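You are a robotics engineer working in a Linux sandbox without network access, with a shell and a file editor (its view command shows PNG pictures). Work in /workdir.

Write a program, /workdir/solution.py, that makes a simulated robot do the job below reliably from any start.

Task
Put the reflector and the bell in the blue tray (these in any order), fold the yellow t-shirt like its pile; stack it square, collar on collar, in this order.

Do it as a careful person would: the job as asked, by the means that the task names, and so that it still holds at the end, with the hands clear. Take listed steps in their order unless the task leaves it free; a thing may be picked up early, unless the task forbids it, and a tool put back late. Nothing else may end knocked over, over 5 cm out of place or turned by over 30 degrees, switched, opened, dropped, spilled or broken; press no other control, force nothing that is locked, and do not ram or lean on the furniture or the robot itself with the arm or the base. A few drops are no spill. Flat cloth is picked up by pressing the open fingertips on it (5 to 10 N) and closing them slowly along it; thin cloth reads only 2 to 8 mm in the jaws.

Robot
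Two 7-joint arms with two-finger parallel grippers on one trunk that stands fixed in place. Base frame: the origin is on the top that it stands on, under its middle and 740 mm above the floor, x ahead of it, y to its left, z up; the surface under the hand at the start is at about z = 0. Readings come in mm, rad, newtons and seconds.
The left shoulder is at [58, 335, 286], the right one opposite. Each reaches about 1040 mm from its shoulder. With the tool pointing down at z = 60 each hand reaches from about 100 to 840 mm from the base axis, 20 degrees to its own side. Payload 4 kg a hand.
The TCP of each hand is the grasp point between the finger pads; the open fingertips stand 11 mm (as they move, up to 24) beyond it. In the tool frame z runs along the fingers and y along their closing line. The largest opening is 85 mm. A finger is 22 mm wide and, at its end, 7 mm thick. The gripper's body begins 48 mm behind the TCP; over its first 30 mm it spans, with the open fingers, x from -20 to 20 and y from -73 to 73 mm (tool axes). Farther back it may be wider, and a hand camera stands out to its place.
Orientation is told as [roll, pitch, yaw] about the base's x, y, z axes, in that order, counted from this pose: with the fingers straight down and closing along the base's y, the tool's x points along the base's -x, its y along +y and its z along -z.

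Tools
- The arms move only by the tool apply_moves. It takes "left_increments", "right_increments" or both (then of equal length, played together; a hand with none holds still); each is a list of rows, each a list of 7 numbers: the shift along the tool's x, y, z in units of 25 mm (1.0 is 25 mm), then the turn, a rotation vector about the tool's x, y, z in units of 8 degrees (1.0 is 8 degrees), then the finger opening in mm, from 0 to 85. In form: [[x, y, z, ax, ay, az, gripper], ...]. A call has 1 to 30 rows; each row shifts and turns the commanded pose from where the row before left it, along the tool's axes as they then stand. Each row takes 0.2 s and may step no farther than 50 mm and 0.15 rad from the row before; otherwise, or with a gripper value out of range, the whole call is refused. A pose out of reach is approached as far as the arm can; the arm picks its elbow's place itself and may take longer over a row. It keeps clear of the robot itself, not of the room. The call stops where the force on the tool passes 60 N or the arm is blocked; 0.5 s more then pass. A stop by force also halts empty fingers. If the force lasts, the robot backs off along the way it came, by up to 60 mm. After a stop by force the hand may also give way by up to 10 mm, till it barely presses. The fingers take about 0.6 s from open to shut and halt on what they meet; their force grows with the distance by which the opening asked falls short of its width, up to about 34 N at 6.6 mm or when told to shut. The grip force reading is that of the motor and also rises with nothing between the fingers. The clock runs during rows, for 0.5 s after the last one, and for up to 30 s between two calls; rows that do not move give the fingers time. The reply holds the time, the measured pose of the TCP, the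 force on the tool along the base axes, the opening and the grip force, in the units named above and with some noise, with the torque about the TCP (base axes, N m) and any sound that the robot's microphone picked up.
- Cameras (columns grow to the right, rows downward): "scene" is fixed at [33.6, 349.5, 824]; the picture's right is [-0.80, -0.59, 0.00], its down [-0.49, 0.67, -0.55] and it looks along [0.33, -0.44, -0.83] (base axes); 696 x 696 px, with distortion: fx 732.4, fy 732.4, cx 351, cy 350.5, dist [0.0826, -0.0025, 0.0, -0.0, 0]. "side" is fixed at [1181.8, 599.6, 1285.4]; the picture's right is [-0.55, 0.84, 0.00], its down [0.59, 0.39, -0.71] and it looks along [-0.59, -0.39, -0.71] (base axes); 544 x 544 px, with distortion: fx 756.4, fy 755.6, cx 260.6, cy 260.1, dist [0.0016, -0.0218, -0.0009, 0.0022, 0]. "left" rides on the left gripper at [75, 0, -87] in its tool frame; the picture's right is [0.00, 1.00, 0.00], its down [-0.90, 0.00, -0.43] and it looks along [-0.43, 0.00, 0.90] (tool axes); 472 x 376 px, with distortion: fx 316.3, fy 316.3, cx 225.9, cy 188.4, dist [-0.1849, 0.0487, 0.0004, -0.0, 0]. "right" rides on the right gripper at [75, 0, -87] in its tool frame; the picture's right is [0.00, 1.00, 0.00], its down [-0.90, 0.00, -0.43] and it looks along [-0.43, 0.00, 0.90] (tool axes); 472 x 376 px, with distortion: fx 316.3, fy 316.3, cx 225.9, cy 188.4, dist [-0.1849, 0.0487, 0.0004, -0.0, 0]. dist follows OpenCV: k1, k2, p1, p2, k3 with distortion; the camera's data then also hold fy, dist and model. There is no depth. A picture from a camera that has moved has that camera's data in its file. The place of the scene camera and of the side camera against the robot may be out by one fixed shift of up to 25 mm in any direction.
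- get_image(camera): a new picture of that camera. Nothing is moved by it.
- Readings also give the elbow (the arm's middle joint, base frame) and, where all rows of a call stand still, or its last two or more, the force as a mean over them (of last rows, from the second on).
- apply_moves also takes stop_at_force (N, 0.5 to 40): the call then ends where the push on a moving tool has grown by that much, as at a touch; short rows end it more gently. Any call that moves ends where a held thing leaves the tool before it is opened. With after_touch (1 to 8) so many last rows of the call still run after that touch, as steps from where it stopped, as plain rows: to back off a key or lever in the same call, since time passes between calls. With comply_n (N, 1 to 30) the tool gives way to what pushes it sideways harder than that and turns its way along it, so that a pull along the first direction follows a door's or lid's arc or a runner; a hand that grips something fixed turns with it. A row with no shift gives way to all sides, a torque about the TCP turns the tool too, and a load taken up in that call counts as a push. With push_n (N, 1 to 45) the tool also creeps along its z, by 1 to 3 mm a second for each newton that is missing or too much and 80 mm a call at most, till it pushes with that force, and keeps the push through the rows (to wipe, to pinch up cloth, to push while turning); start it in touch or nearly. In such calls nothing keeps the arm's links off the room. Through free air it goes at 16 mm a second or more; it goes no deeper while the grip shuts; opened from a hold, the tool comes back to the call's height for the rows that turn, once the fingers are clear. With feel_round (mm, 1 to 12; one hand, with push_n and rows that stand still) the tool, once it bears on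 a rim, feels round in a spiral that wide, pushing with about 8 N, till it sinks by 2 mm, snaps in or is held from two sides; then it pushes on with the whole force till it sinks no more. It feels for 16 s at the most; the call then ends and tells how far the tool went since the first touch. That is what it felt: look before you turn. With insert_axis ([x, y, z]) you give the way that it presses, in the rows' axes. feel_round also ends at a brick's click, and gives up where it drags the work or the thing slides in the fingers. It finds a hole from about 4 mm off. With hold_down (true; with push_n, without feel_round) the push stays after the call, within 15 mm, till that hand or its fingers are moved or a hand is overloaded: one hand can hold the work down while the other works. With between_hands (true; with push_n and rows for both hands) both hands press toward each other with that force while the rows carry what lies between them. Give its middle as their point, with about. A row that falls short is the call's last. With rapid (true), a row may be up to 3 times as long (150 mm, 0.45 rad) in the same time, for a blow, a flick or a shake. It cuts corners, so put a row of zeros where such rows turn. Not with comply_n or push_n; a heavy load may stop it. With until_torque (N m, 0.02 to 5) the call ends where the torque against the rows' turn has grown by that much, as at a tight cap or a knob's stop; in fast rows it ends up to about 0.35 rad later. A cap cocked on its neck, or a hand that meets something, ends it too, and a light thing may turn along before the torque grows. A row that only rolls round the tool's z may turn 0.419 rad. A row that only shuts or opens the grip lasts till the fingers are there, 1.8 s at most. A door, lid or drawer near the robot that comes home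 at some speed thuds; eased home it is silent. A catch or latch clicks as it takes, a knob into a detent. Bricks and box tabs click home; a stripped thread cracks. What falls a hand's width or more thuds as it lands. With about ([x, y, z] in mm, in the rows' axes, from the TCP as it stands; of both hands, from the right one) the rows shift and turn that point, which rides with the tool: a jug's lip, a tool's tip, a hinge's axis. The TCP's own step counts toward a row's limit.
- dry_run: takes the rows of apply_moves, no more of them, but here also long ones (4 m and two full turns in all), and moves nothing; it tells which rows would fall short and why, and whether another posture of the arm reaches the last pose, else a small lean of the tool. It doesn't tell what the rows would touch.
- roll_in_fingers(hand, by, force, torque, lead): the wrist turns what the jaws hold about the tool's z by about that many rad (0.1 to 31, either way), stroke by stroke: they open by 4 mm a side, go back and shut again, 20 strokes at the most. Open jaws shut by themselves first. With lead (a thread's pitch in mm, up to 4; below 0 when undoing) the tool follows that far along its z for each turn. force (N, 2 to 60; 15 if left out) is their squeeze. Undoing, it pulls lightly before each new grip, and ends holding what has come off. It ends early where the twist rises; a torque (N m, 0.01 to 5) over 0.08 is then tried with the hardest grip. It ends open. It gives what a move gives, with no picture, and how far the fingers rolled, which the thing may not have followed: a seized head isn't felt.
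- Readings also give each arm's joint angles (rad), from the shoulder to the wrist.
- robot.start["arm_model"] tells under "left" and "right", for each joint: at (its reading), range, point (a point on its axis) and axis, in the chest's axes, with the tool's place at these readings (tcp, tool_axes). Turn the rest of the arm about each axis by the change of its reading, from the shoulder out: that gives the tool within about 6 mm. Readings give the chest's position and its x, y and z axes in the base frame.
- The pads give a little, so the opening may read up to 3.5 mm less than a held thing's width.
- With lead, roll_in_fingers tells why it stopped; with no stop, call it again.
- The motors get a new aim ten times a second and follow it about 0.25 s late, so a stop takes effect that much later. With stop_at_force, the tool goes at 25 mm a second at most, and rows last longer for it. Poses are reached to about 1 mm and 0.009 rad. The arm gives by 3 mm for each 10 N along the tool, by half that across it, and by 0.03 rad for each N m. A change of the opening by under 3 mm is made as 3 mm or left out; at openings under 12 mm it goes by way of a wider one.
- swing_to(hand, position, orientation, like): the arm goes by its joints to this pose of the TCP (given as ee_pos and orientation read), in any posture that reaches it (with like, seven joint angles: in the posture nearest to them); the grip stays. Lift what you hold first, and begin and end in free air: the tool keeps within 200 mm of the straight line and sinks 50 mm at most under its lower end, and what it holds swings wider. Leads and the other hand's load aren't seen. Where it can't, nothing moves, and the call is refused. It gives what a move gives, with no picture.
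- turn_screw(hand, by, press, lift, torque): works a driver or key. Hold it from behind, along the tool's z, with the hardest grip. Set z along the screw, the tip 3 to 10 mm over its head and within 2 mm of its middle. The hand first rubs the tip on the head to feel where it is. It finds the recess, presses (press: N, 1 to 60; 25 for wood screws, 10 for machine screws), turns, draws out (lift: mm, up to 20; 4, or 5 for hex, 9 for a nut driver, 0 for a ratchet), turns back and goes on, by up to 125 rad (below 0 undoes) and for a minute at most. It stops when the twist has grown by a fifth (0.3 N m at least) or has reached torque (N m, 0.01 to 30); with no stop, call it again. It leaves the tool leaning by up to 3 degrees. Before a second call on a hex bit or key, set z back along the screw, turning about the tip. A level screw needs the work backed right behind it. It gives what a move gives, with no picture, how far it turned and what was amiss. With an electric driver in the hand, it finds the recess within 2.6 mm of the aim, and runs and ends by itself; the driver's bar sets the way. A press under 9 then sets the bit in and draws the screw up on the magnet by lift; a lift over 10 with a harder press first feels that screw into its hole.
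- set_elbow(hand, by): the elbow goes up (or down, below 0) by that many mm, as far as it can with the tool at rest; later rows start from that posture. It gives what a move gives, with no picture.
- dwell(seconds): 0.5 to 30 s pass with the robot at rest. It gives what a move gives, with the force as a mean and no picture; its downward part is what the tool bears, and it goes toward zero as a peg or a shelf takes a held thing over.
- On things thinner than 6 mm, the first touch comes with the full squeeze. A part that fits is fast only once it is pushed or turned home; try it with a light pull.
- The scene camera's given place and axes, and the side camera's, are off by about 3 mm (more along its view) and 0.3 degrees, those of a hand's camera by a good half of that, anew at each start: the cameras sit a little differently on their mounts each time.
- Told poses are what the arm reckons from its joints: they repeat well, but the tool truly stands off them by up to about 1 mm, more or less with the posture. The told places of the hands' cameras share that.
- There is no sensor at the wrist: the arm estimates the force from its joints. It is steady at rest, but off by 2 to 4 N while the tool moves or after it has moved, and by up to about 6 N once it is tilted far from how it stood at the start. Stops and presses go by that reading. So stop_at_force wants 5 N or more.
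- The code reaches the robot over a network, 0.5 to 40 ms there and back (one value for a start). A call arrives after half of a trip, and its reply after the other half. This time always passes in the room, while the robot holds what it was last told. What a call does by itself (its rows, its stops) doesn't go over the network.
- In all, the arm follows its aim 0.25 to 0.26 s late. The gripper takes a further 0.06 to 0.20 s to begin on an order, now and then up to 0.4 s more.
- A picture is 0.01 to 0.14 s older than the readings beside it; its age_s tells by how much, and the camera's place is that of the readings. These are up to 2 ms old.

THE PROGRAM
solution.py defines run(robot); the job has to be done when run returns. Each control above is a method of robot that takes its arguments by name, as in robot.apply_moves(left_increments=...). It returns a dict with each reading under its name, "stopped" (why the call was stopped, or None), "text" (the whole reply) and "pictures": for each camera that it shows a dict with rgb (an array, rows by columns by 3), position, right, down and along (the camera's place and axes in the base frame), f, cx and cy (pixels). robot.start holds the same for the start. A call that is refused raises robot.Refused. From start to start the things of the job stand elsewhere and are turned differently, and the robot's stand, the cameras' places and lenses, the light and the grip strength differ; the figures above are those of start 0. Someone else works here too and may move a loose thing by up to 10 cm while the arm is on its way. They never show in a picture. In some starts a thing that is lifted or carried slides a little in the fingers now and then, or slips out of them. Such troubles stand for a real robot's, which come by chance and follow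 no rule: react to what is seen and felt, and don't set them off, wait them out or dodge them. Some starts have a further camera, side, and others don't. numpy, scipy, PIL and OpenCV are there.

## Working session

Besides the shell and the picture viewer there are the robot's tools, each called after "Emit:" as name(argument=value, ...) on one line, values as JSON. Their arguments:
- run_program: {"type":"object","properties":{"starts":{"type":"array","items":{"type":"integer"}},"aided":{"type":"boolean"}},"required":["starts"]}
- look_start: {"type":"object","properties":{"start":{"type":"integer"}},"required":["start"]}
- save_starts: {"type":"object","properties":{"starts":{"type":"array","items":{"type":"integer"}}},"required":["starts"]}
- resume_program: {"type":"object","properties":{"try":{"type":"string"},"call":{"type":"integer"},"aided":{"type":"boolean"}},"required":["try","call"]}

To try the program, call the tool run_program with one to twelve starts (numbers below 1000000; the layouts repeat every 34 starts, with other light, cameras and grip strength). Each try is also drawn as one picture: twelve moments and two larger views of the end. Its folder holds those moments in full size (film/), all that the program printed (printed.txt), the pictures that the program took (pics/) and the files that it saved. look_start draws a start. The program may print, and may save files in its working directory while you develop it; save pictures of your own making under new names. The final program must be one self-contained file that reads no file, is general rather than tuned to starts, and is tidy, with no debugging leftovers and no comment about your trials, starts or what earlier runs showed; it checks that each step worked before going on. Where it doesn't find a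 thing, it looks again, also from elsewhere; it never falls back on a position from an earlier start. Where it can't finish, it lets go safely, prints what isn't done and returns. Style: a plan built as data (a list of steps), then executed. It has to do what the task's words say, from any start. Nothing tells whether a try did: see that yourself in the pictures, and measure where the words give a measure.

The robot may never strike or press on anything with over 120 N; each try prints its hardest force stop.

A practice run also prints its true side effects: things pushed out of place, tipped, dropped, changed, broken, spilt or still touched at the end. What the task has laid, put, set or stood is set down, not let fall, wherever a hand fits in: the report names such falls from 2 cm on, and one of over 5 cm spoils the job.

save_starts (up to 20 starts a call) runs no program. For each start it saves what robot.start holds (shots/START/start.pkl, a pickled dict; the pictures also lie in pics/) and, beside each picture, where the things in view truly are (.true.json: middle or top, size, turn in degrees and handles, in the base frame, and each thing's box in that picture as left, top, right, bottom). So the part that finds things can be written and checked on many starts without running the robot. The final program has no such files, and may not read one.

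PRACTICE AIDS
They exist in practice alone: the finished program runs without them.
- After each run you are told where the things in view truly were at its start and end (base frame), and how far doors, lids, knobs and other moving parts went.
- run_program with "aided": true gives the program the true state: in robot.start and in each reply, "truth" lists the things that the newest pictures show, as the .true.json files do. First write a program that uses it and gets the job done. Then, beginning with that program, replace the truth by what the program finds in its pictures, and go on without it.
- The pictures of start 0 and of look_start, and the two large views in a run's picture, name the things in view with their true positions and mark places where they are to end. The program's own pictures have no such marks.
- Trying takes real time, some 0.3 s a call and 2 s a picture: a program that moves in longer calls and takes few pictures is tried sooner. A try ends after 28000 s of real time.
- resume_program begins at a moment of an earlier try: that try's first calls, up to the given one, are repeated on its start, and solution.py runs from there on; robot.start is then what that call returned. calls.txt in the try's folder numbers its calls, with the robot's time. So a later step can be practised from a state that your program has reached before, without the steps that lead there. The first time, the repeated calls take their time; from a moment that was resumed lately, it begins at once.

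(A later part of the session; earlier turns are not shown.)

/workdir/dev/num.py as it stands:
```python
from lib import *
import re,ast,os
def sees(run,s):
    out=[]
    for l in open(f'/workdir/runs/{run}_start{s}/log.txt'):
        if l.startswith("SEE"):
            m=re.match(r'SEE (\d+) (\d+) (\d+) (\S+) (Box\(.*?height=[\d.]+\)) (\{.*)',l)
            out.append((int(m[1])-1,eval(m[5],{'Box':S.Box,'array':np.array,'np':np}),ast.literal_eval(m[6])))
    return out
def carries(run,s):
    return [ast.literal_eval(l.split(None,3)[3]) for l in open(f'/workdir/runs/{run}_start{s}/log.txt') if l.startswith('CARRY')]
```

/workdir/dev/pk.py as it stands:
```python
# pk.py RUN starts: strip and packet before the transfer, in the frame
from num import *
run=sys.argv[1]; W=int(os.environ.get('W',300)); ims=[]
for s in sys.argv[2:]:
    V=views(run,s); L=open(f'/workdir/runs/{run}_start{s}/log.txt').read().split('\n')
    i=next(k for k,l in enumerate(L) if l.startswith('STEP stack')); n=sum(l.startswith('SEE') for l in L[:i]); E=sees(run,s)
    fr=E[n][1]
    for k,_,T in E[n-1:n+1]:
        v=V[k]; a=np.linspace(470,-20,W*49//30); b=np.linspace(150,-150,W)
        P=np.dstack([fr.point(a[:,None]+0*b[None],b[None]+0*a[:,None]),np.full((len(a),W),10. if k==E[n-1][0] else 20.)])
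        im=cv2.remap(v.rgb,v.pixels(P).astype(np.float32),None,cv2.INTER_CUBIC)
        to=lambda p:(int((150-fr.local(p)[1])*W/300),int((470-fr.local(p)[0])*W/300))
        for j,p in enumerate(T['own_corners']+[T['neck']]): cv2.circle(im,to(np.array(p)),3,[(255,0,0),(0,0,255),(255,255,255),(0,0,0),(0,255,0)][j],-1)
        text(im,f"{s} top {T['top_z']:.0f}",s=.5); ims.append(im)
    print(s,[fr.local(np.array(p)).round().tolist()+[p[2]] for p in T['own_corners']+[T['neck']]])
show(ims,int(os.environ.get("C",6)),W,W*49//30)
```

```bash
cd /workdir/dev; export OMP_NUM_THREADS=1; V=1 python3 rg.py 022 023 024; python3 hg.py 024; C=8 W=220 python3 pk.py 024 632 644 614 616 625 627 629 620 617 638 645 636
```

```text
022 477 tilt -14 neck0 6 mids -4 -5 th 15 30 | neck -26 hemL 5 hemR -57 along 8 end -84 0 turn -12
022 480 tilt -3 neck0 -7 mids 6 -11 th -30 -0 | neck 11 hemL 92 hemR -20 along 1 end -74 -3 turn 17
022 487 tilt 19 neck0 7 mids -2 8 th -15 -0 | neck 12 hemL 62 hemR -47 along 4 end -79 -1 turn 39
022 496 tilt -2 neck0 -8 mids 4 -5 th -30 -30 | neck -11 hemL 58 hemR 3 along 15 end -77 0 turn -17
022 500 tilt 16 neck0 1 mids 6 -3 th 30 30 | neck 21 hemL 22 hemR -65 along -4 end -75 -1 turn -12
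022 508 tilt -4 neck0 -11 mids 4 -8 th -30 -0 | neck -28 hemL 43 hemR -36 along -8 end -72 -4 turn 19
022 513 tilt 18 neck0 9 mids -4 4 th 15 15 | neck 7 hemL 13 hemR -38 along 12 end -81 -1 turn -10
022 519 tilt -11 neck0 -2 mids 3 -7 th -30 -15 | neck -1 hemL 69 hemR -14 along 4 end -76 -1 turn 29
022 524 tilt 7 neck0 -4 mids 5 -1 th -30 -15 | neck -11 hemL 47 hemR -11 along 11 end -81 -3 turn 25
022 525 tilt -2 neck0 -5 mids 9 -11 th -30 -15 | neck 14 hemL 86 hemR -5 along 8 end -78 2 turn -21
022 531 tilt -11 neck0 -1 mids 2 -5 th -30 0 | neck 1 hemL 62 hemR -24 along 4 end -79 -0 turn 7
022 536 tilt 3 neck0 -1 mids -2 2 th -30 -15 | neck 2 hemL 73 hemR -51 along -33 end -96 -1 turn 21
023 546 tilt 10 neck0 12 mids -0 7 th -30 15 | neck 26 hemL 99 hemR -38 along -12 end -92 1 turn -1
023 548 tilt -11 neck0 -14 mids 0 -7 th -30 0 | neck -32 hemL 40 hemR -54 along -7 end -90 -2 turn 12
023 555 tilt 18 neck0 8 mids -2 3 th -0 -0 | neck 2 hemL 50 hemR -22 along -8 end -91 -2 turn 39
023 559 tilt -4 neck0 -10 mids 2 -19 th -15 -15 | neck -11 hemL 39 hemR -11 along -22 end -86 4 turn -15
023 585 tilt 2 neck0 13 mids -1 4 th -15 30 | neck -14 hemL 19 hemR -12 along 14 end -98 -5 turn -22
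023 587 tilt 11 neck0 -1 mids 1 -10 th -30 15 | neck 5 hemL 36 hemR -38 along 8 end -98 1 turn 27
023 591 tilt 1 neck0 -10 mids 2 -11 th -15 15 | neck -10 hemL 57 hemR -44 along -34 end -98 2 turn -8
023 602 tilt 13 neck0 4 mids 2 0 th -15 30 | neck 7 hemL 28 hemR -23 along -8 end -87 -2 turn -15
023 604 tilt 7 neck0 -2 mids 1 -8 th -15 -0 | neck -5 hemL 38 hemR -50 along -38 end -97 -2 turn 27
023 607 tilt -16 neck0 -30 mids -0 -15 th 0 15 | neck -61 hemL 9 hemR -13 along -20 end -90 -3 turn 7
024 614 tilt -11 neck0 -12 mids -0 -2 th -0 30 | neck -33 hemL 22 hemR -27 along -10 end -93 -1 turn -4
024 616 tilt 6 neck0 -27 mids 1 -17 th -30 -0 | neck -26 hemL 75 hemR -42 along -10 end -91 1 turn 13
024 617 tilt -5 neck0 0 mids -1 -7 th -15 15 | neck -29 hemL 46 hemR -45 along -3 end -88 -1 turn 28
024 620 tilt 2 neck0 -5 mids -0 -1 th -30 15 | neck -24 hemL 28 hemR -31 along 7 end -89 -2 turn -21
024 625 tilt 1 neck0 -13 mids 0 -8 th -15 30 | neck -19 hemL 3 hemR -45 along -23 end -108 -2 turn -8
024 627 tilt 2 neck0 -1 mids 1 -6 th -30 -15 | neck -16 hemL 30 hemR -22 along -9 end -92 0 turn -14
024 629 tilt 2 neck0 -14 mids 0 -13 th -15 15 | neck -38 hemL 21 hemR -56 along -16 end -84 1 turn -15
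024 632 tilt -1 neck0 12 mids -0 -1 th -30 -0 | neck 23 hemL 54 hemR -7 along -5 end -90 -0 turn -17
024 636 tilt -1 neck0 -7 mids 1 -17 th 0 30 | neck -25 hemL 22 hemR -63 along -5 end -88 -3 turn -15
024 638 tilt 5 neck0 -7 mids 1 -13 th -30 -0 | neck -2 hemL 34 hemR -56 along -25 end -104 -2 turn 24
024 644 tilt -7 neck0 -7 mids 0 -11 th -30 0 | neck -24 hemL 9 hemR -73 along 4 end -93 1 turn 15
024 645 tilt -7 neck0 -3 mids -0 -9 th -30 15 | neck -21 hemL 34 hemR -32 along -10 end -92 -2 turn 28
[0] 6 [  1.22 -11.08] res 15.7 of 19.3
[0, 1] 6 [ 0.73  1.05 -6.66] res 12.7 of 19.3
[0, 1, 4, 5] 6 [ 0.77  1.1  -0.1  -0.26 -6.54] res 11.5 of 19.3
[0, 2, 3] 6 [ 0.88  2.85  1.12 -6.9 ] res 13.2 of 19.3
[0, 1, 2, 3, 4, 5] 6 [ 0.73  1.36  2.59 -0.21 -0.08 -0.14 -9.76] res 9.4 of 19.3
[3] 1 [1.06 2.54] res 6.6 of 9.8
[3] 6 [ 1.34 -1.92] res 17.1 of 19.3
[0, 3] 6 [ 0.98  0.71 -6.62] res 15.1 of 19.3
[0, 3, 5] 6 [ 1.    0.76 -0.29 -4.45] res 14.3 of 19.3
024 614 x  76 bend  34  43 closing   88  -58 lean0  -38  -18 lean1  -40  -21 top  72 fold 204 len 217 sum 421
024 616 x  73 bend  39  35 closing  -77  -57 lean0  -35  -17 lean1  -36  -28 top  64 fold 206 len 212 sum 418
024 617 x 158 bend  10  15 closing  -62   17 lean0  -22   11 lean1  -26  -19 top  38 fold 208 len 227 sum 436
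024 620 x 140 bend  14  12 closing  -62  -13 lean0  -29    7 lean1  -33  -27 top  51 fold 203 len 225 sum 428
024 625 x 108 bend  30  29 closing  -62  -58 lean0  -29  -12 lean1  -33  -22 top  59 fold 204 len 227 sum 432
024 627 x  97 bend  28  26 closing  -63  -58 lean0  -29  -17 lean1  -34  -29 top  64 fold 202 len 216 sum 418
024 629 x 127 bend  39  39 closing  -47  -58 lean0  -21  -12 lean1  -37  -14 top  56 fold 219 len 204 sum 423
024 632 x  88 bend  41  42 closing   88  -87 lean0  -38  -23 lean1  -38  -25 top  63 fold 207 len 224 sum 430
024 636 x  81 bend  41  43 closing   88  -58 lean0  -38  -17 lean1  -40  -21 top  63 fold 207 len 217 sum 424
024 638 x  84 bend  41  38 closing   88  -57 lean0  -38  -18 lean1  -40  -29 top  69 fold 205 len 209 sum 413
024 644 x  74 bend  28  36 closing  -78  -58 lean0  -34  -30 lean1  -33  -33 top  58 fold 202 len 228 sum 429
024 645 x  70 bend  31  39 closing  -78  -58 lean0  -27  -24 lean1  -29  -29 top  53 fold 204 len 226 sum 430
632 [[291.0, -9.0, 59.0], [311.0, 7.0, 61.0], [350.0, -24.0, 15.0], [333.0, 28.0, 13.0], [375.0, 13.0, -60.0]]
644 [[293.0, -6.0, 49.0], [349.0, 14.0, 54.0], [338.0, -11.0, 18.0], [334.0, 43.0, 14.0], [424.0, -3.0, 2.0]]
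614 [[293.0, -5.0, 72.0], [328.0, 10.0, 59.0], [338.0, -26.0, 17.0], [336.0, 53.0, 18.0], [394.0, -12.0, -43.0]]
616 [[313.0, -34.0, 30.0], [314.0, 4.0, 59.0], [331.0, 62.0, 11.0], [356.0, 15.0, 25.0], [417.0, -22.0, 2.0]]
625 [[329.0, -19.0, 59.0], [351.0, -9.0, 33.0], [340.0, -45.0, 14.0], [341.0, 42.0, 16.0], [415.0, -10.0, -23.0]]
627 [[345.0, -12.0, 63.0], [377.0, 18.0, 16.0], [325.0, -50.0, 11.0], [317.0, 11.0, 18.0], [418.0, -0.0, 2.0]]
629 [[290.0, -7.0, 47.0], [383.0, 11.0, 31.0], [320.0, -37.0, 6.0], [336.0, 11.0, 16.0], [424.0, -7.0, 2.0]]
620 [[393.0, 1.0, 25.0], [377.0, 25.0, 15.0], [330.0, -24.0, 18.0], [363.0, 24.0, 8.0], [429.0, 1.0, -6.0]]
617 [[398.0, -3.0, 5.0], [356.0, 18.0, 18.0], [332.0, -31.0, 10.0], [341.0, 41.0, 16.0], [420.0, 6.0, -24.0]]
638 [[276.0, -34.0, 68.0], [328.0, -3.0, 38.0], [322.0, -34.0, 11.0], [348.0, 17.0, 19.0], [388.0, 2.0, -42.0]]
645 [[255.0, -12.0, 36.0], [360.0, 2.0, 33.0], [331.0, 41.0, 13.0], [320.0, 14.0, 16.0], [424.0, 3.0, 4.0]]
636 [[278.0, -6.0, 49.0], [325.0, 36.0, 58.0], [335.0, 1.0, 12.0], [330.0, 28.0, 18.0], [421.0, -5.0, 2.0]]
```

View /workdir/view/m.jpg

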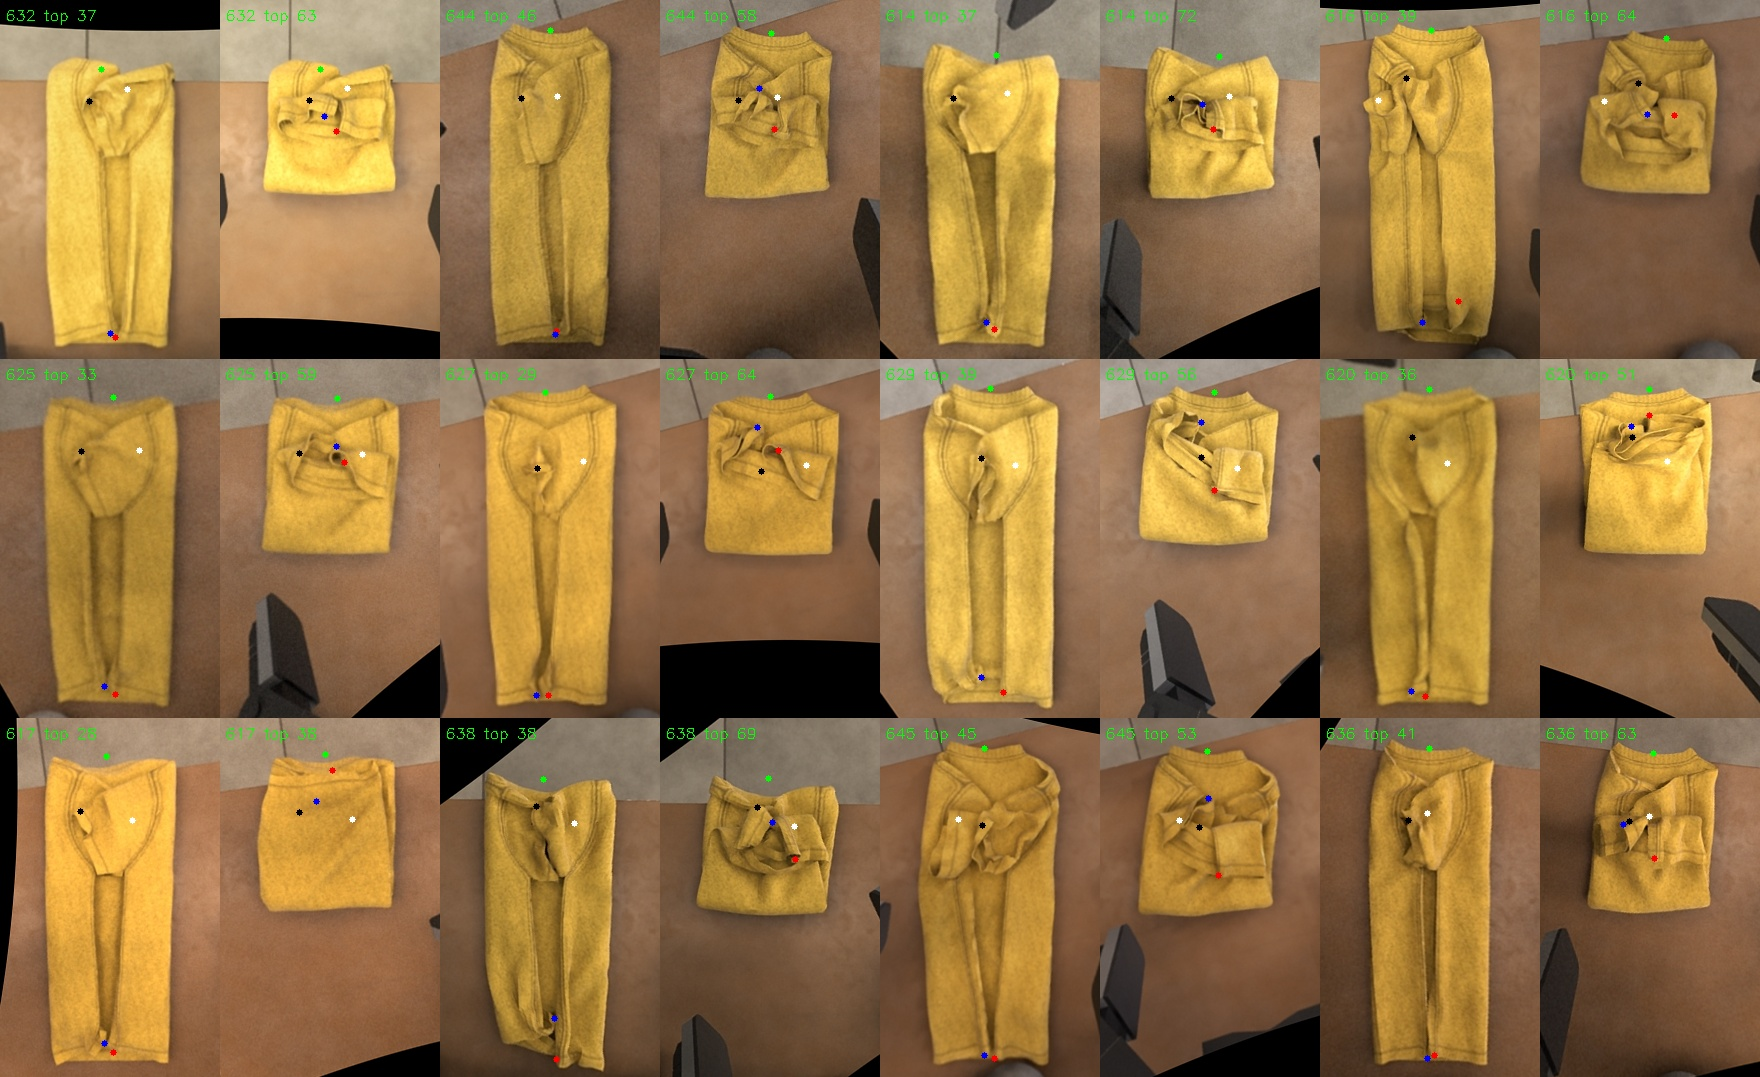

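```bash
cd /workdir/dev; export OMP_NUM_THREADS=1; SKIP=0 W=300 C=6 python3 rec.py 024 616; grep -E "^(CARRY|CARRIED|SETBACK|STEP|SEE)" ../runs/024_start616/log.txt | cut -c1-200 | sed 's/Box(middle.*//' | head -70
```

```text
STEP look over the table
STEP put the reflector in the tray
STEP put the bell in the tray
STEP spread the shirt out, front down
SEE 17 48 31784 0.0 
CARRY 48 1.5 {'left': [280.0, 243.0, 1.0, 150.0, -20.0, 11.0, 210.0, 352.0, 10.0, 89.0, -30.0, 21.0], 'right': [437.0, 87.0, 1.0, -225.0, -11.0, 11.0, 138.0, -56.0, 10.0, -280.0, -30.0, 5.0]}
CARRIED True
SEE 18 57 84932 0.0 
SEE 18 57 84932 0.0 
CARRY 57 0.9 {'left': [401.0, 218.0, 1.0, 76.0, 4.0, 15.0, 155.0, 245.0, 10.0, 76.0, -26.0, 21.0], 'right': [328.0, -67.0, 1.0, -104.0, -2.0, -7.0, 102.0, -54.0, 10.0, -98.0, -31.0, -3.0]}
CARRIED False
SEE 20 75 55868 0.0 
SEE 20 75 55868 0.0 
CARRY 75 1.4 {'left': [489.0, 6.0, 1.0, 270.0, -0.0, -23.0, 155.0, 245.0, 10.0, 262.0, -31.0, -3.0], 'right': [489.0, -122.0, 1.0, -270.0, -0.0, 0.0, 102.0, -54.0, 10.0, -280.0, -30.0, 5.0]}
CARRIED True
SEE 22 86 74468 0.0 
SEE 22 86 74468 0.0 
CARRY 86 3.2 {'left': [134.0, 160.0, 1.0, 134.0, -16.0, 16.0, 155.0, 245.0, 10.0, 121.0, -33.0, -4.0], 'right': [132.0, -67.0, 1.0, -76.0, 4.0, -15.0, 102.0, -54.0, 10.0, -81.0, -28.0, -18.0]}
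CARRIED True
SEE 24 99 103768 0.0 
SEE 24 99 103768 0.0 
SEE 24 99 103768 0.0 
CARRY 99 0.9 {'left': [399.0, 225.0, 1.0, 185.0, -7.0, -1.0, 155.0, 245.0, 10.0, 262.0, -31.0, -3.0], 'right': [156.0, 203.0, 1.0, -175.0, -15.0, -1.0, 102.0, -54.0, 10.0, -100.0, -30.0, 5.0]}
CARRIED True
SEE 26 110 116004 0.0 
SEE 26 110 116004 0.0 
CARRY 110 0.6 {'left': [425.0, 229.0, 1.0, 113.0, -3.0, 7.0, 210.0, 352.0, 10.0, 93.0, -30.0, 5.0], 'right': [471.0, -117.0, 1.0, -82.0, 1.0, -7.0, 138.0, -56.0, 10.0, -99.0, -16.0, -5.0]}
CARRIED True
SEE 28 121 99072 0.0 
CARRY 121 0.8 {'left': [464.0, 293.0, 1.0, 100.0, -1.0, 7.0, 155.0, 245.0, 10.0, 93.0, -30.0, 5.0], 'right': [439.0, -5.0, 1.0, -95.0, 0.0, -0.0, 102.0, -54.0, 10.0, -100.0, -30.0, 5.0]}
CARRIED True
SEE 29 128 113540 0.0 
SEE 29 128 113540 0.0 
CARRY 128 1.1 {'left': [438.0, 236.0, 1.0, 175.0, -7.0, 1.0, 155.0, 245.0, 10.0, 262.0, -31.0, -3.0], 'right': [158.0, 260.0, 1.0, -185.0, -22.0, 2.0, 102.0, -54.0, 10.0, -100.0, -30.0, 5.0]}
CARRIED True
SEE 31 139 126812 0.0 
SEE 31 139 126812 0.0 
CARRY 139 8.1 {'left': [140.0, 247.0, 1.0, 202.0, -35.0, -14.0, 456.0, 109.0, 10.0, 112.0, -9.0, -19.0], 'right': [99.0, -35.0, 1.0, -128.0, -23.0, -30.0, 161.0, 161.0, 10.0, -220.0, -17.0, 14.0]}
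CARRIED True
SEE 32 147 56328 0.0 
SETBACK Setback the shirt does not lie flat
SEE 32 148 56328 0.0 
CARRY 148 2.7 {'left': [187.0, 182.0, 1.0, 222.0, -28.0, -25.0, 155.0, 245.0, 10.0, 215.0, -17.0, 25.0], 'right': [179.0, 27.0, 1.0, -93.0, -0.0, -7.0, 102.0, -54.0, 10.0, -98.0, -31.0, -3.0]}
CARRIED True
SEE 33 158 138500 0.0 
SEE 33 158 138500 0.0 
CARRY 158 0.6 {'left': [429.0, 300.0, 1.0, 265.0, -2.0, -22.0, 210.0, 352.0, 10.0, 263.0, -18.0, -20.0], 'right': [389.0, -116.0, 1.0, -95.0, -1.0, -7.0, 138.0, -56.0, 10.0, -99.0, -16.0, -5.0]}
CARRIED True
SEE 35 167 88648 0.0 
CARRY 167 0.9 {'left': [418.0, 230.0, 1.0, 75.0, 4.0, 14.0, 155.0, 245.0, 10.0, 76.0, -26.0, 21.0], 'right': [339.0, -66.0, 1.0, -105.0, -2.0, -7.0, 102.0, -54.0, 10.0, -98.0, -31.0, -3.0]}
CARRIED True
SEE 36 175 129672 0.0 
SEE 36 175 129672 0.0 
CARRY 175 1.1 {'left': [423.0, 259.0, 1.0, 180.0, -7.0, 0.0, 155.0, 245.0, 10.0, 262.0, -31.0, -3.0], 'right': [161.0, 261.0, 1.0, -180.0, -22.0, 0.0, 102.0, -54.0, 10.0, -100.0, -30.0, 5.0]}
CARRIED True
SEE 38 187 123208 0.0 
SEE 38 187 123208 0.0 
CARRY 187 7.6 {'left': [152.0, 252.0, 1.0, 213.0, -31.0, -20.0, 456.0, 109.0, 10.0, 126.0, -8.0, -15.0], 'right': [92.0, -32.0, 1.0, -147.0, -31.0, -20.0, 161.0, 161.0, 10.0, -238.0, -25.0, 10.0]}
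CARRIED True
SEE 39 195 48732 0.0 
CARRY 195 1.1 {'left': [173.0, 157.0, 1.0, 171.0, -22.0, 3.0, 155.0, 245.0, 10.0, 74.0, -24.0, 28.0], 'right': [458.0, 114.0, 1.0, -189.0, -0.0, 0.0, 102.0, -54.0, 10.0, -280.0, -30.0, 5.0]}
CARRIED True
SEE 41 207 101616 0.0 
SEE 41 207 101616 0.0 
CARRY 207 0.6 {'left': [408.0, 200.0, 1.0, 102.0, -2.0, 7.0, 210.0, 352.0, 10.0, 93.0, -30.0, 5.0], 'right': [392.0, -102.0, 1.0, -93.0, -0.0, -7.0, 138.0, -56.0, 10.0, -99.0, -16.0, -5.0]}
CARRIED True
SEE 43 218 90260 0.0 
CARRY 218 0.8 {'left': [448.0, 277.0, 1.0, 260.0, -3.0, -15.0, 155.0, 245.0, 10.0, 262.0, -31.0, -3.0], 'right': [401.0, 9.0, 1.0, -100.0, 0.0, -0.0, 102.0, -54.0, 10.0, -100.0, -30.0, 5.0]}
CARRIED True
SEE 45 229 127104 0.0 
```

View /workdir/view/m.jpg

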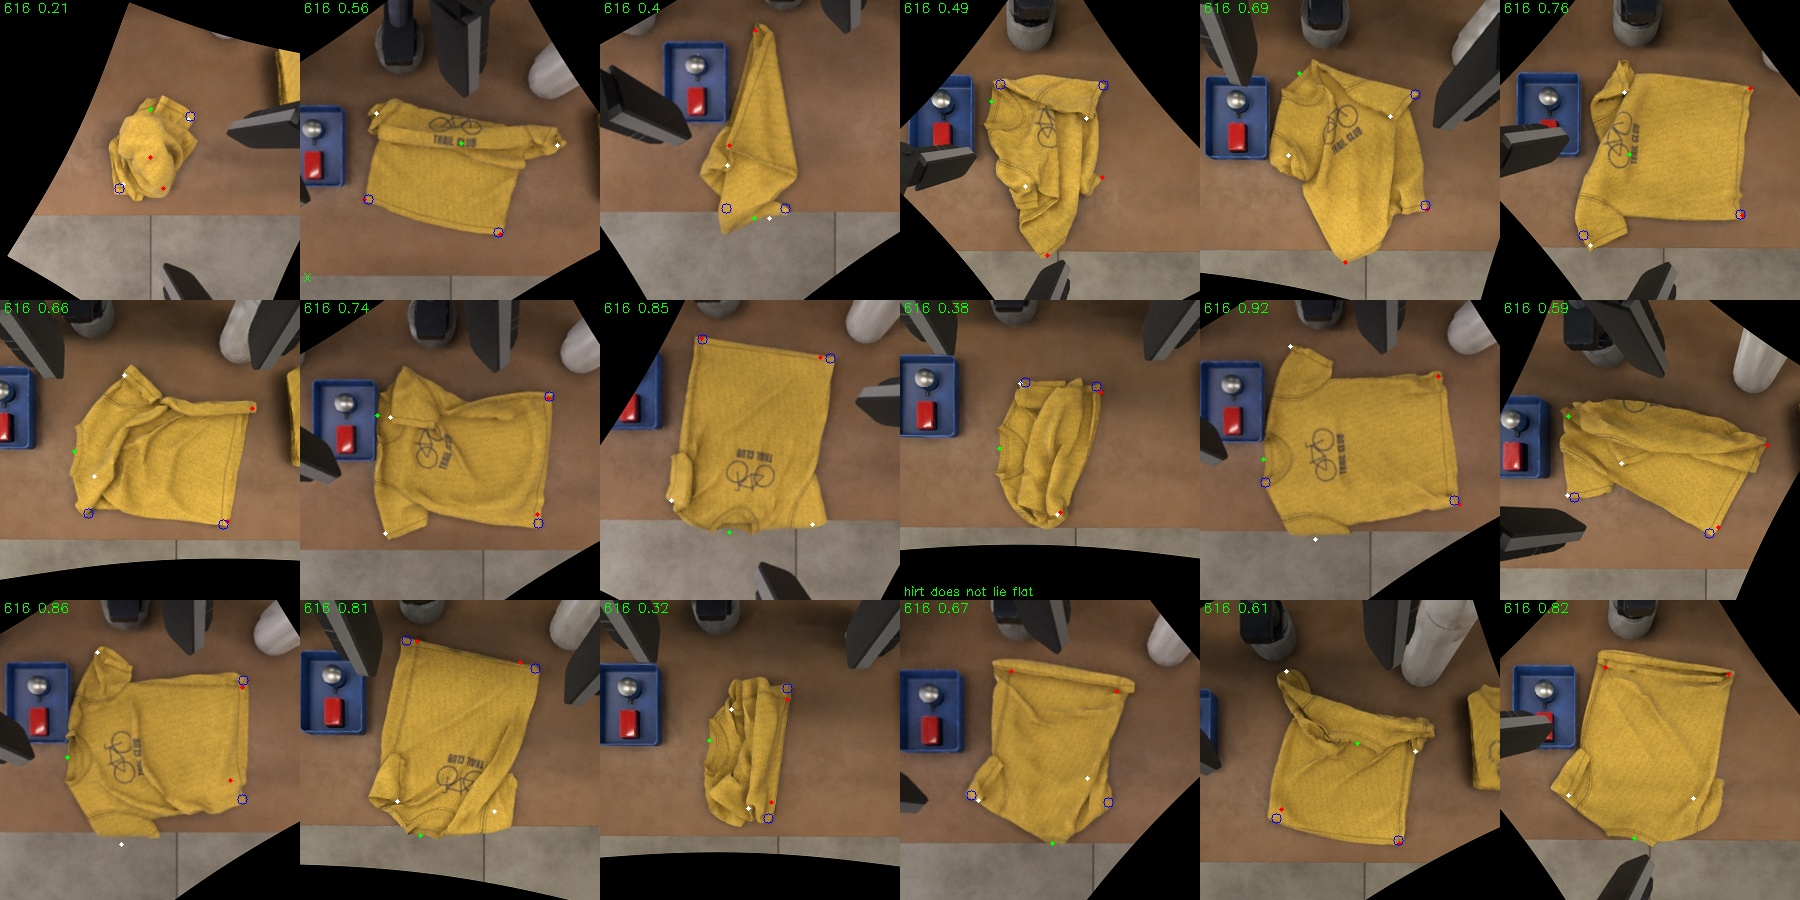

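```bash
cd /workdir/runs; awk '$1>=57 && $1<=72 && $1+0==$1' 024_start616/log.txt | cut -c1-260; for s in 632 644; do echo; grep -n -B8 "CARRIED False" 024_start$s/log.txt | cut -c1-260; done; echo; grep -B8 -A14 "^SETBACK" 024_start620/log.txt | cut -c1-260;  echo; grep -B8 -A3 "^SETBACK" 024_start614/log.txt | cut -c1-260
```

```text
58 apply_moves t 146.9 real 8 None [('l', [396.2, 201.2, 95.1], [0.0, -0.6, 1.7], 36.4), ('r', [373.9, -66.6, 194.3], [0.6, -2.6, 0.3], 37.1)] elb 74.0 50.0
59 apply_moves t 148.4 real 3 None [('l', [396.2, 201.1, 95.1], [-0.1, -0.7, 1.7], 36.4), ('r', [330.0, -58.7, 96.3], [-2.6, -0.7, 0.5], 37.1)] elb 74.0 63.0
60 apply_moves t 149.3 real 3 None [('l', [399.4, 214.2, 39.2], [1.8, -1.0, 2.2], 36.4), ('r', [328.2, -64.0, 38.7], [-1.6, -1.6, -0.1], 37.1)] elb 69.0 64.0
61 apply_moves t 153.0 real 50 None [('l', [400.0, 214.6, 27.3], [-0.1, 0.4, 7.4], 7.2), ('r', [327.9, -64.5, 27.3], [-1.6, -2.7, 4.3], 2.5)] elb 66.0 62.0
62 apply_moves t 156.1 real 60 stopped in row 13 (left hand): the held thing left the tool; the commanded pose is now the measured one [('l', [507.0, 184.3, 459.9], [0.0, -0.2, -0.1], 0.0), ('r', [448.3, -111.9, 459.2], [-0.3, -2.6, -0.4], 2.5)] elb 46.0 36.0
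63 apply_moves t 156.8 real 12 None [('l', [512.8, 182.6, 476.6], [1.6, -0.1, 1.2], 0.0), ('r', [454.1, -112.6, 478.6], [0.3, -2.5, -1.5], 2.5)] elb 46.0 37.0
64 apply_moves t 158.7 real 21 None [('l', [595.7, 164.6, 453.9], [0.5, 0.1, 0.1], 0.0), ('r', [543.4, -131.6, 453.5], [-0.7, -1.1, -0.9], 2.5)] elb 47.0 38.0
65 apply_moves t 160.9 real 26 None [('l', [444.5, 190.1, 317.4], [1.8, -0.6, 0.3], 0.0), ('r', [392.2, -105.0, 317.9], [-0.1, -2.4, -1.0], 2.5)] elb 55.0 46.0
66 apply_moves t 162.7 real 22 None [('l', [263.2, 222.5, 132.4], [0.8, -0.3, 1.6], 0.0), ('r', [212.3, -74.1, 132.6], [0.1, -0.9, -0.6], 2.5)] elb 75.0 76.0
67 apply_moves t 163.8 real 20 None [('l', [171.3, 238.9, 35.7], [0.9, -0.3, 2.2], 0.0), ('r', [119.7, -57.4, 36.5], [-1.0, -2.1, -1.3], 2.5)] elb 106.0 127.0
68 apply_moves t 164.5 real 13 None [('l', [165.7, 236.3, 30.1], [2.1, -1.0, 3.0], 0.0), ('r', [115.8, -53.5, 30.9], [-0.1, -0.7, 2.9], 2.5)] elb 107.0 128.0
69 apply_moves t 165.2 real 12 None [('l', [165.8, 236.3, 30.2], [2.1, -1.1, 3.0], 0.0), ('r', [116.0, -53.6, 31.0], [-0.2, -0.6, 2.8], 2.5)] elb 107.0 128.0
70 apply_moves t 166.1 real 15 None [('l', [165.9, 236.3, 30.2], [2.1, -1.0, 3.1], 0.0), ('r', [112.0, -54.1, 27.9], [0.6, -3.5, 1.4], 2.5)] elb 107.0 128.0
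71 apply_moves t 168.6 real 33 None [('l', [205.8, 204.9, 113.3], [1.0, -1.4, 1.2], 33.8), ('r', [160.6, -49.9, 114.4], [0.1, -2.6, -0.9], 34.6)] elb 105.0 115.0
72 apply_moves t 174.5 real 8 None [('l', [218.5, -178.9, 172.9], [2.2, 0.3, 1.3], 85.3), ('r', [537.9, -287.5, 262.9], [-0.1, -2.3, -0.3], 34.6)] elb 96.0 19.0

79-SEE 19 66 131852 0.0 Box(middle=array([102., 112.]), angle=np.float64(0.0), length=0, width=0, height=0.0) {'name': 'yellow t-shirt', 'centre': [314.0, 121.0, 1.0], 'corners': [[96.0, 265.0, 7.0], [96.0, -38.0, 15.0], [423.0, -116.0, 6.0], [451.0, 316.0, 8.
80-STEP fold the shirt's left side in
81-SEE 19 66 131852 0.0 Box(middle=array([ 81.2236344 , 119.23607879]), angle=np.float64(0.020532857734504816), length=0, width=0, height=0.0) {'name': 'yellow t-shirt', 'centre': [314.0, 121.0, 1.0], 'corners': [[96.0, 265.0, 7.0], [96.0, -38.0, 15.0], [423.0
82-CARRY 66 1.8 {'left': [436.0, 314.0, 1.0, 181.0, -7.0, -0.0, 440.0, 127.0, 12.0, 181.0, -7.0, -0.0], 'right': [118.0, 273.0, 1.0, -194.0, -36.0, 9.0, 121.0, 141.0, 12.0, -194.0, -36.0, 9.0]}
83-67 apply_moves t 169.0 real 11 None [('l', [444.3, 314.4, 94.8], [0.1, 0.4, -0.4], 37.2), ('r', [159.8, 263.0, 95.0], [0.8, 1.6, 1.2], 36.3)] elb 16.0 98.0
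84-68 apply_moves t 170.0 real 6 None [('l', [438.5, 314.0, 39.5], [-0.8, 0.6, -0.4], 37.2), ('r', [129.2, 270.8, 37.9], [-1.1, 1.7, 2.7], 36.3)] elb 16.0 103.0
85-69 apply_moves t 172.9 real 49 None [('l', [438.7, 313.3, 27.5], [1.2, -1.1, 5.1], 5.1), ('r', [127.4, 271.0, 28.8], [-1.0, -0.4, 6.2], 0.0)] elb 14.0 103.0
86-70 apply_moves t 175.2 real 33 None [('l', [449.9, 313.9, 116.1], [0.6, 0.3, 0.2], 33.9), ('r', [187.8, 255.4, 110.3], [2.1, 2.3, 0.1], 33.9)] elb 16.0 96.0
87:CARRIED False

93-STEP fold the shirt's left side in
94-SEE 23 78 145040 0.0 Box(middle=array([ 79.45863883, -26.86000959]), angle=np.float64(-0.2940923656809037), length=0, width=0, height=0.0) {'name': 'yellow t-shirt', 'centre': [298.0, -96.0, 4.0], 'corners': [[50.0, -185.0, 8.0], [339.0, -344.0, 9.0], [471.
95-CARRY 78 0.5 {'left': [459.0, 82.0, 1.0, 163.0, -0.0, 0.0, 393.0, -135.0, 12.0, 163.0, -4.0, -14.0], 'right': [138.0, 118.0, 1.0, -197.0, -14.0, 4.0, 98.0, -14.0, 12.0, -199.0, -19.0, -10.0]}
96-79 apply_moves t 220.3 real 14 None [('l', [511.7, 166.1, 404.3], [0.2, 1.7, 1.1], 36.4), ('r', [172.9, 108.1, 172.6], [0.2, 0.6, 0.0], 36.4)] elb 46.0 52.0
97-80 apply_moves t 223.0 real 4 None [('l', [458.5, 81.4, 95.2], [1.4, 0.8, 0.1], 36.4), ('r', [154.3, 113.9, 95.8], [-0.8, 0.1, -1.0], 36.4)] elb 62.0 59.0
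98-81 apply_moves t 223.9 real 4 None [('l', [459.2, 81.2, 38.8], [0.7, -0.3, 0.9], 36.8), ('r', [142.3, 117.1, 39.4], [-2.0, 0.0, 0.3], 36.4)] elb 59.0 68.0
99-82 apply_moves t 226.9 real 53 None [('l', [459.1, 81.5, 26.6], [0.4, -0.8, 3.3], 4.5), ('r', [142.5, 117.3, 27.7], [-1.2, -0.3, 4.2], 0.0)] elb 61.0 68.0
100-83 apply_moves t 229.2 real 21 None [('l', [458.5, 81.7, 116.0], [-1.2, 2.5, -0.6], 34.3), ('r', [165.1, 110.4, 114.0], [-0.2, -0.7, 0.1], 33.9)] elb 61.0 60.0
101:CARRIED False

16 apply_moves t 40.4 real 2 None [('l', [242.5, -3.0, 176.0], [-1.0, 0.3, -0.7], 85.0), ('r', [538.4, -287.3, 403.5], [-0.8, 2.0, 1.9], 85.0)] elb 51.0 7.0
VIEW 8 left
18 apply_moves t 42.9 real 3 None [('l', [239.2, -63.8, 114.6], [-0.9, -0.4, 0.0], 85.0), ('r', [533.1, -411.8, 404.3], [0.5, 0.9, 0.2], 85.0)] elb 50.0 1.0
VIEW 9 left
20 apply_moves t 44.1 real 1 None [('l', [238.4, -64.0, 76.8], [-2.5, 0.7, -0.5], 62.3), ('r', [533.0, -411.9, 404.2], [0.4, 1.0, 0.1], 85.0)] elb 49.0 1.0
21 apply_moves t 46.5 real 4 None [('l', [238.3, -64.3, 29.7], [-2.2, -0.5, 0.5], 62.3), ('r', [533.0, -411.9, 404.2], [0.5, 1.0, 0.2], 85.0)] elb 48.0 1.0
22 apply_moves t 48.3 real 2 None [('l', [238.3, -63.9, 29.5], [-2.0, -0.5, 0.6], 38.1), ('r', [533.1, -411.9, 404.3], [0.5, 1.0, 0.2], 85.0)] elb 48.0 1.0
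23 apply_moves t 50.0 real 3 stopped in row 7 (left hand): the held thing left the tool; the commanded pose is now the measured one [('l', [271.9, -196.9, 74.3], [-3.4, 0.5, -0.6], 0.0), ('r', [533.1, -411.7, 404.3], [0.3, 1.1, 0.2], 85.0)] elb 19.0 2.0
SETBACK Setback the move ended early: stopped in row 7 (left hand): the held thing left the tool; the commanded pose is now the measured one
24 apply_moves t 52.0 real 3 None [('l', [271.8, -197.2, 144.6], [-1.9, -1.2, 0.9], 24.1), ('r', [533.0, -411.9, 404.2], [0.5, 1.0, 0.1], 85.0)] elb 19.0 1.0
25 apply_moves t 54.3 real 3 None [('l', [339.3, -315.8, 233.1], [-2.1, 1.3, -0.7], 84.7), ('r', [427.5, -639.0, 404.0], [-0.5, -0.7, 0.2], 85.0)] elb 9.0 19.0
VIEW 10 left
27 apply_moves t 57.0 real 3 None [('l', [179.0, -61.3, 174.0], [-1.5, 2.0, -1.0], 84.7), ('r', [427.7, -638.7, 403.9], [-0.5, -0.7, 0.3], 85.0)] elb 5.0 19.0
VIEW 11 left
29 apply_moves t 58.5 real 2 None [('l', [198.2, -185.5, 173.4], [-1.6, 1.5, 1.1], 84.7), ('r', [427.6, -638.8, 404.2], [-0.5, -0.8, 0.2], 85.0)] elb 4.0 19.0
VIEW 12 left
31 apply_moves t 61.0 real 3 None [('l', [256.6, -135.4, 112.3], [-1.3, -0.2, 0.2], 84.7), ('r', [427.7, -638.7, 404.0], [-0.5, -0.8, 0.2], 85.0)] elb 34.0 19.0
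VIEW 13 left
33 apply_moves t 62.2 real 1 None [('l', [257.1, -134.9, 74.4], [-1.2, 1.1, 0.8], 64.0), ('r', [427.7, -638.7, 404.1], [-0.5, -0.8, 0.2], 85.0)] elb 34.0 19.0
34 apply_moves t 64.6 real 4 None [('l', [256.3, -135.4, 26.7], [-1.6, -0.5, 0.2], 64.0), ('r', [427.7, -638.7, 404.1], [-0.5, -0.8, 0.2], 85.0)] elb 34.0 19.0
35 apply_moves t 66.4 real 3 None [('l', [256.4, -135.5, 27.1], [-1.4, -0.6, 0.4], 38.1), ('r', [427.7, -638.7, 404.1], [-0.5, -0.8, 0.2], 85.0)] elb 33.0 19.0
36 apply_moves t 68.8 real 5 None [('l', [305.8, -315.9, 74.3], [-1.1, 1.2, 0.5], 38.1), ('r', [427.7, -638.6, 404.1], [-0.5, -0.8, 0.2], 85.0)] elb 1.0 19.0
37 apply_moves t 71.1 real 5 None [('l', [305.8, -316.5, 31.2], [-1.9, 0.9, 3.8], 38.1), ('r', [427.7, -638.7, 404.1], [-0.5, -0.8, 0.1], 85.0)] elb 1.0 19.0

VIEW 7 left
16 apply_moves t 38.9 real 3 None [('l', [313.8, -63.4, 174.1], [0.0, 0.4, 0.1], 85.1), ('r', [427.0, -639.2, 403.3], [0.0, 0.8, -1.6], 85.1)] elb 27.0 19.0
VIEW 8 left
18 apply_moves t 41.3 real 3 None [('l', [372.9, -67.9, 112.6], [0.4, 0.7, 0.3], 85.1), ('r', [427.0, -639.3, 403.3], [0.0, 0.8, -1.6], 85.1)] elb 30.0 19.0
VIEW 9 left
20 apply_moves t 42.5 real 2 None [('l', [372.6, -67.7, 74.6], [0.7, 0.4, 0.8], 63.1), ('r', [427.0, -639.3, 403.3], [0.0, 0.8, -1.6], 85.1)] elb 31.0 19.0
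21 apply_moves t 44.9 real 4 None [('l', [373.2, -67.9, 27.2], [0.5, 1.4, 0.7], 63.1), ('r', [427.0, -639.3, 403.3], [0.0, 0.8, -1.6], 85.1)] elb 31.0 19.0
22 apply_moves t 46.4 real 2 None [('l', [373.2, -67.8, 28.2], [0.7, 1.4, 0.5], 0.0), ('r', [427.0, -639.3, 403.3], [0.1, 0.8, -1.6], 85.1)] elb 31.0 19.0
SETBACK Setback the reflector is not in the fingers
23 apply_moves t 48.7 real 3 None [('l', [387.4, -67.6, 144.3], [0.5, 1.3, 0.4], 24.0), ('r', [427.0, -639.3, 403.3], [0.1, 0.7, -1.6], 85.1)] elb 28.0 19.0
24 apply_moves t 51.7 real 5 None [('l', [162.0, -179.9, 172.4], [0.2, -0.5, -0.7], 85.1), ('r', [426.9, -639.3, 403.2], [0.0, 0.7, -1.6], 85.1)] elb 40.0 20.0
VIEW 10 left
```

```bash
cd /workdir/runs; for r in 016 017 018 019 020 021 022 023 024; do for d in ${r}_start*; do [ -f $d/log.txt ] && awk -v d=$d '/^STEP/{st=$0} /^CARRY /{n++} /left the tool/ && /^[0-9]/{print d, st, "carry", n, "t", $4, $10, $11}' $d/log.txt; done; done; for r in 016 017 018 019 020 021 022 023 024; do echo $r $(ls -d ${r}_start* | wc -l) $(cat ${r}_start*/log.txt | grep -c "^CARRY "); done
```

```text
018_start279 STEP spread the shirt out, front down carry 15 t 488.7 2 (right
018_start323 STEP spread the shirt out, front down carry 10 t 349.7 4 (left
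018_start323 STEP spread the shirt out, front down carry 11 t 374.6 2 (right
018_start323 STEP spread the shirt out, front down carry 12 t 402.4 2 (right
018_start328 STEP spread the shirt out, front down carry 10 t 355.2 3 (left
018_start328 STEP spread the shirt out, front down carry 11 t 372.1 1 (right
021_start457 STEP fold the shirt in half carry 5 t 220.9 4 (left
022_start477 STEP put the reflector in the tray carry  t 50.6 8 (right
023_start546 STEP spread the shirt out, front down carry 18 t 709.4 4 (right
023_start548 STEP spread the shirt out, front down carry 15 t 570.9 22 (right
023_start555 STEP spread the shirt out, front down carry 13 t 456.0 1 (right
023_start564 STEP fold the shirt's right side in carry 4 t 232.7 3 (left
023_start587 STEP spread the shirt out, front down carry 14 t 491.7 1 (left
023_start587 STEP spread the shirt out, front down carry 15 t 521.9 2 (right
023_start587 STEP spread the shirt out, front down carry 16 t 551.4 2 (left
023_start587 STEP spread the shirt out, front down carry 17 t 579.1 2 (left
023_start591 STEP spread the shirt out, front down carry 19 t 633.6 1 (right
023_start602 STEP spread the shirt out, front down carry 8 t 342.2 3 (left
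023_start604 STEP spread the shirt out, front down carry 10 t 407.0 22 (right
023_start607 STEP spread the shirt out, front down carry 16 t 536.0 1 (right
024_start616 STEP spread the shirt out, front down carry 2 t 156.1 13 (left
024_start620 STEP put the reflector in the tray carry  t 50.0 7 (left
016 1 1
017 12 72
018 12 263
019 1 0
020 1 0
021 12 71
022 12 73
023 12 224
024 12 89cat: '019_start*/log.txt': No such file or directory
cat: '020_start*/log.txt': No such file or directory
```

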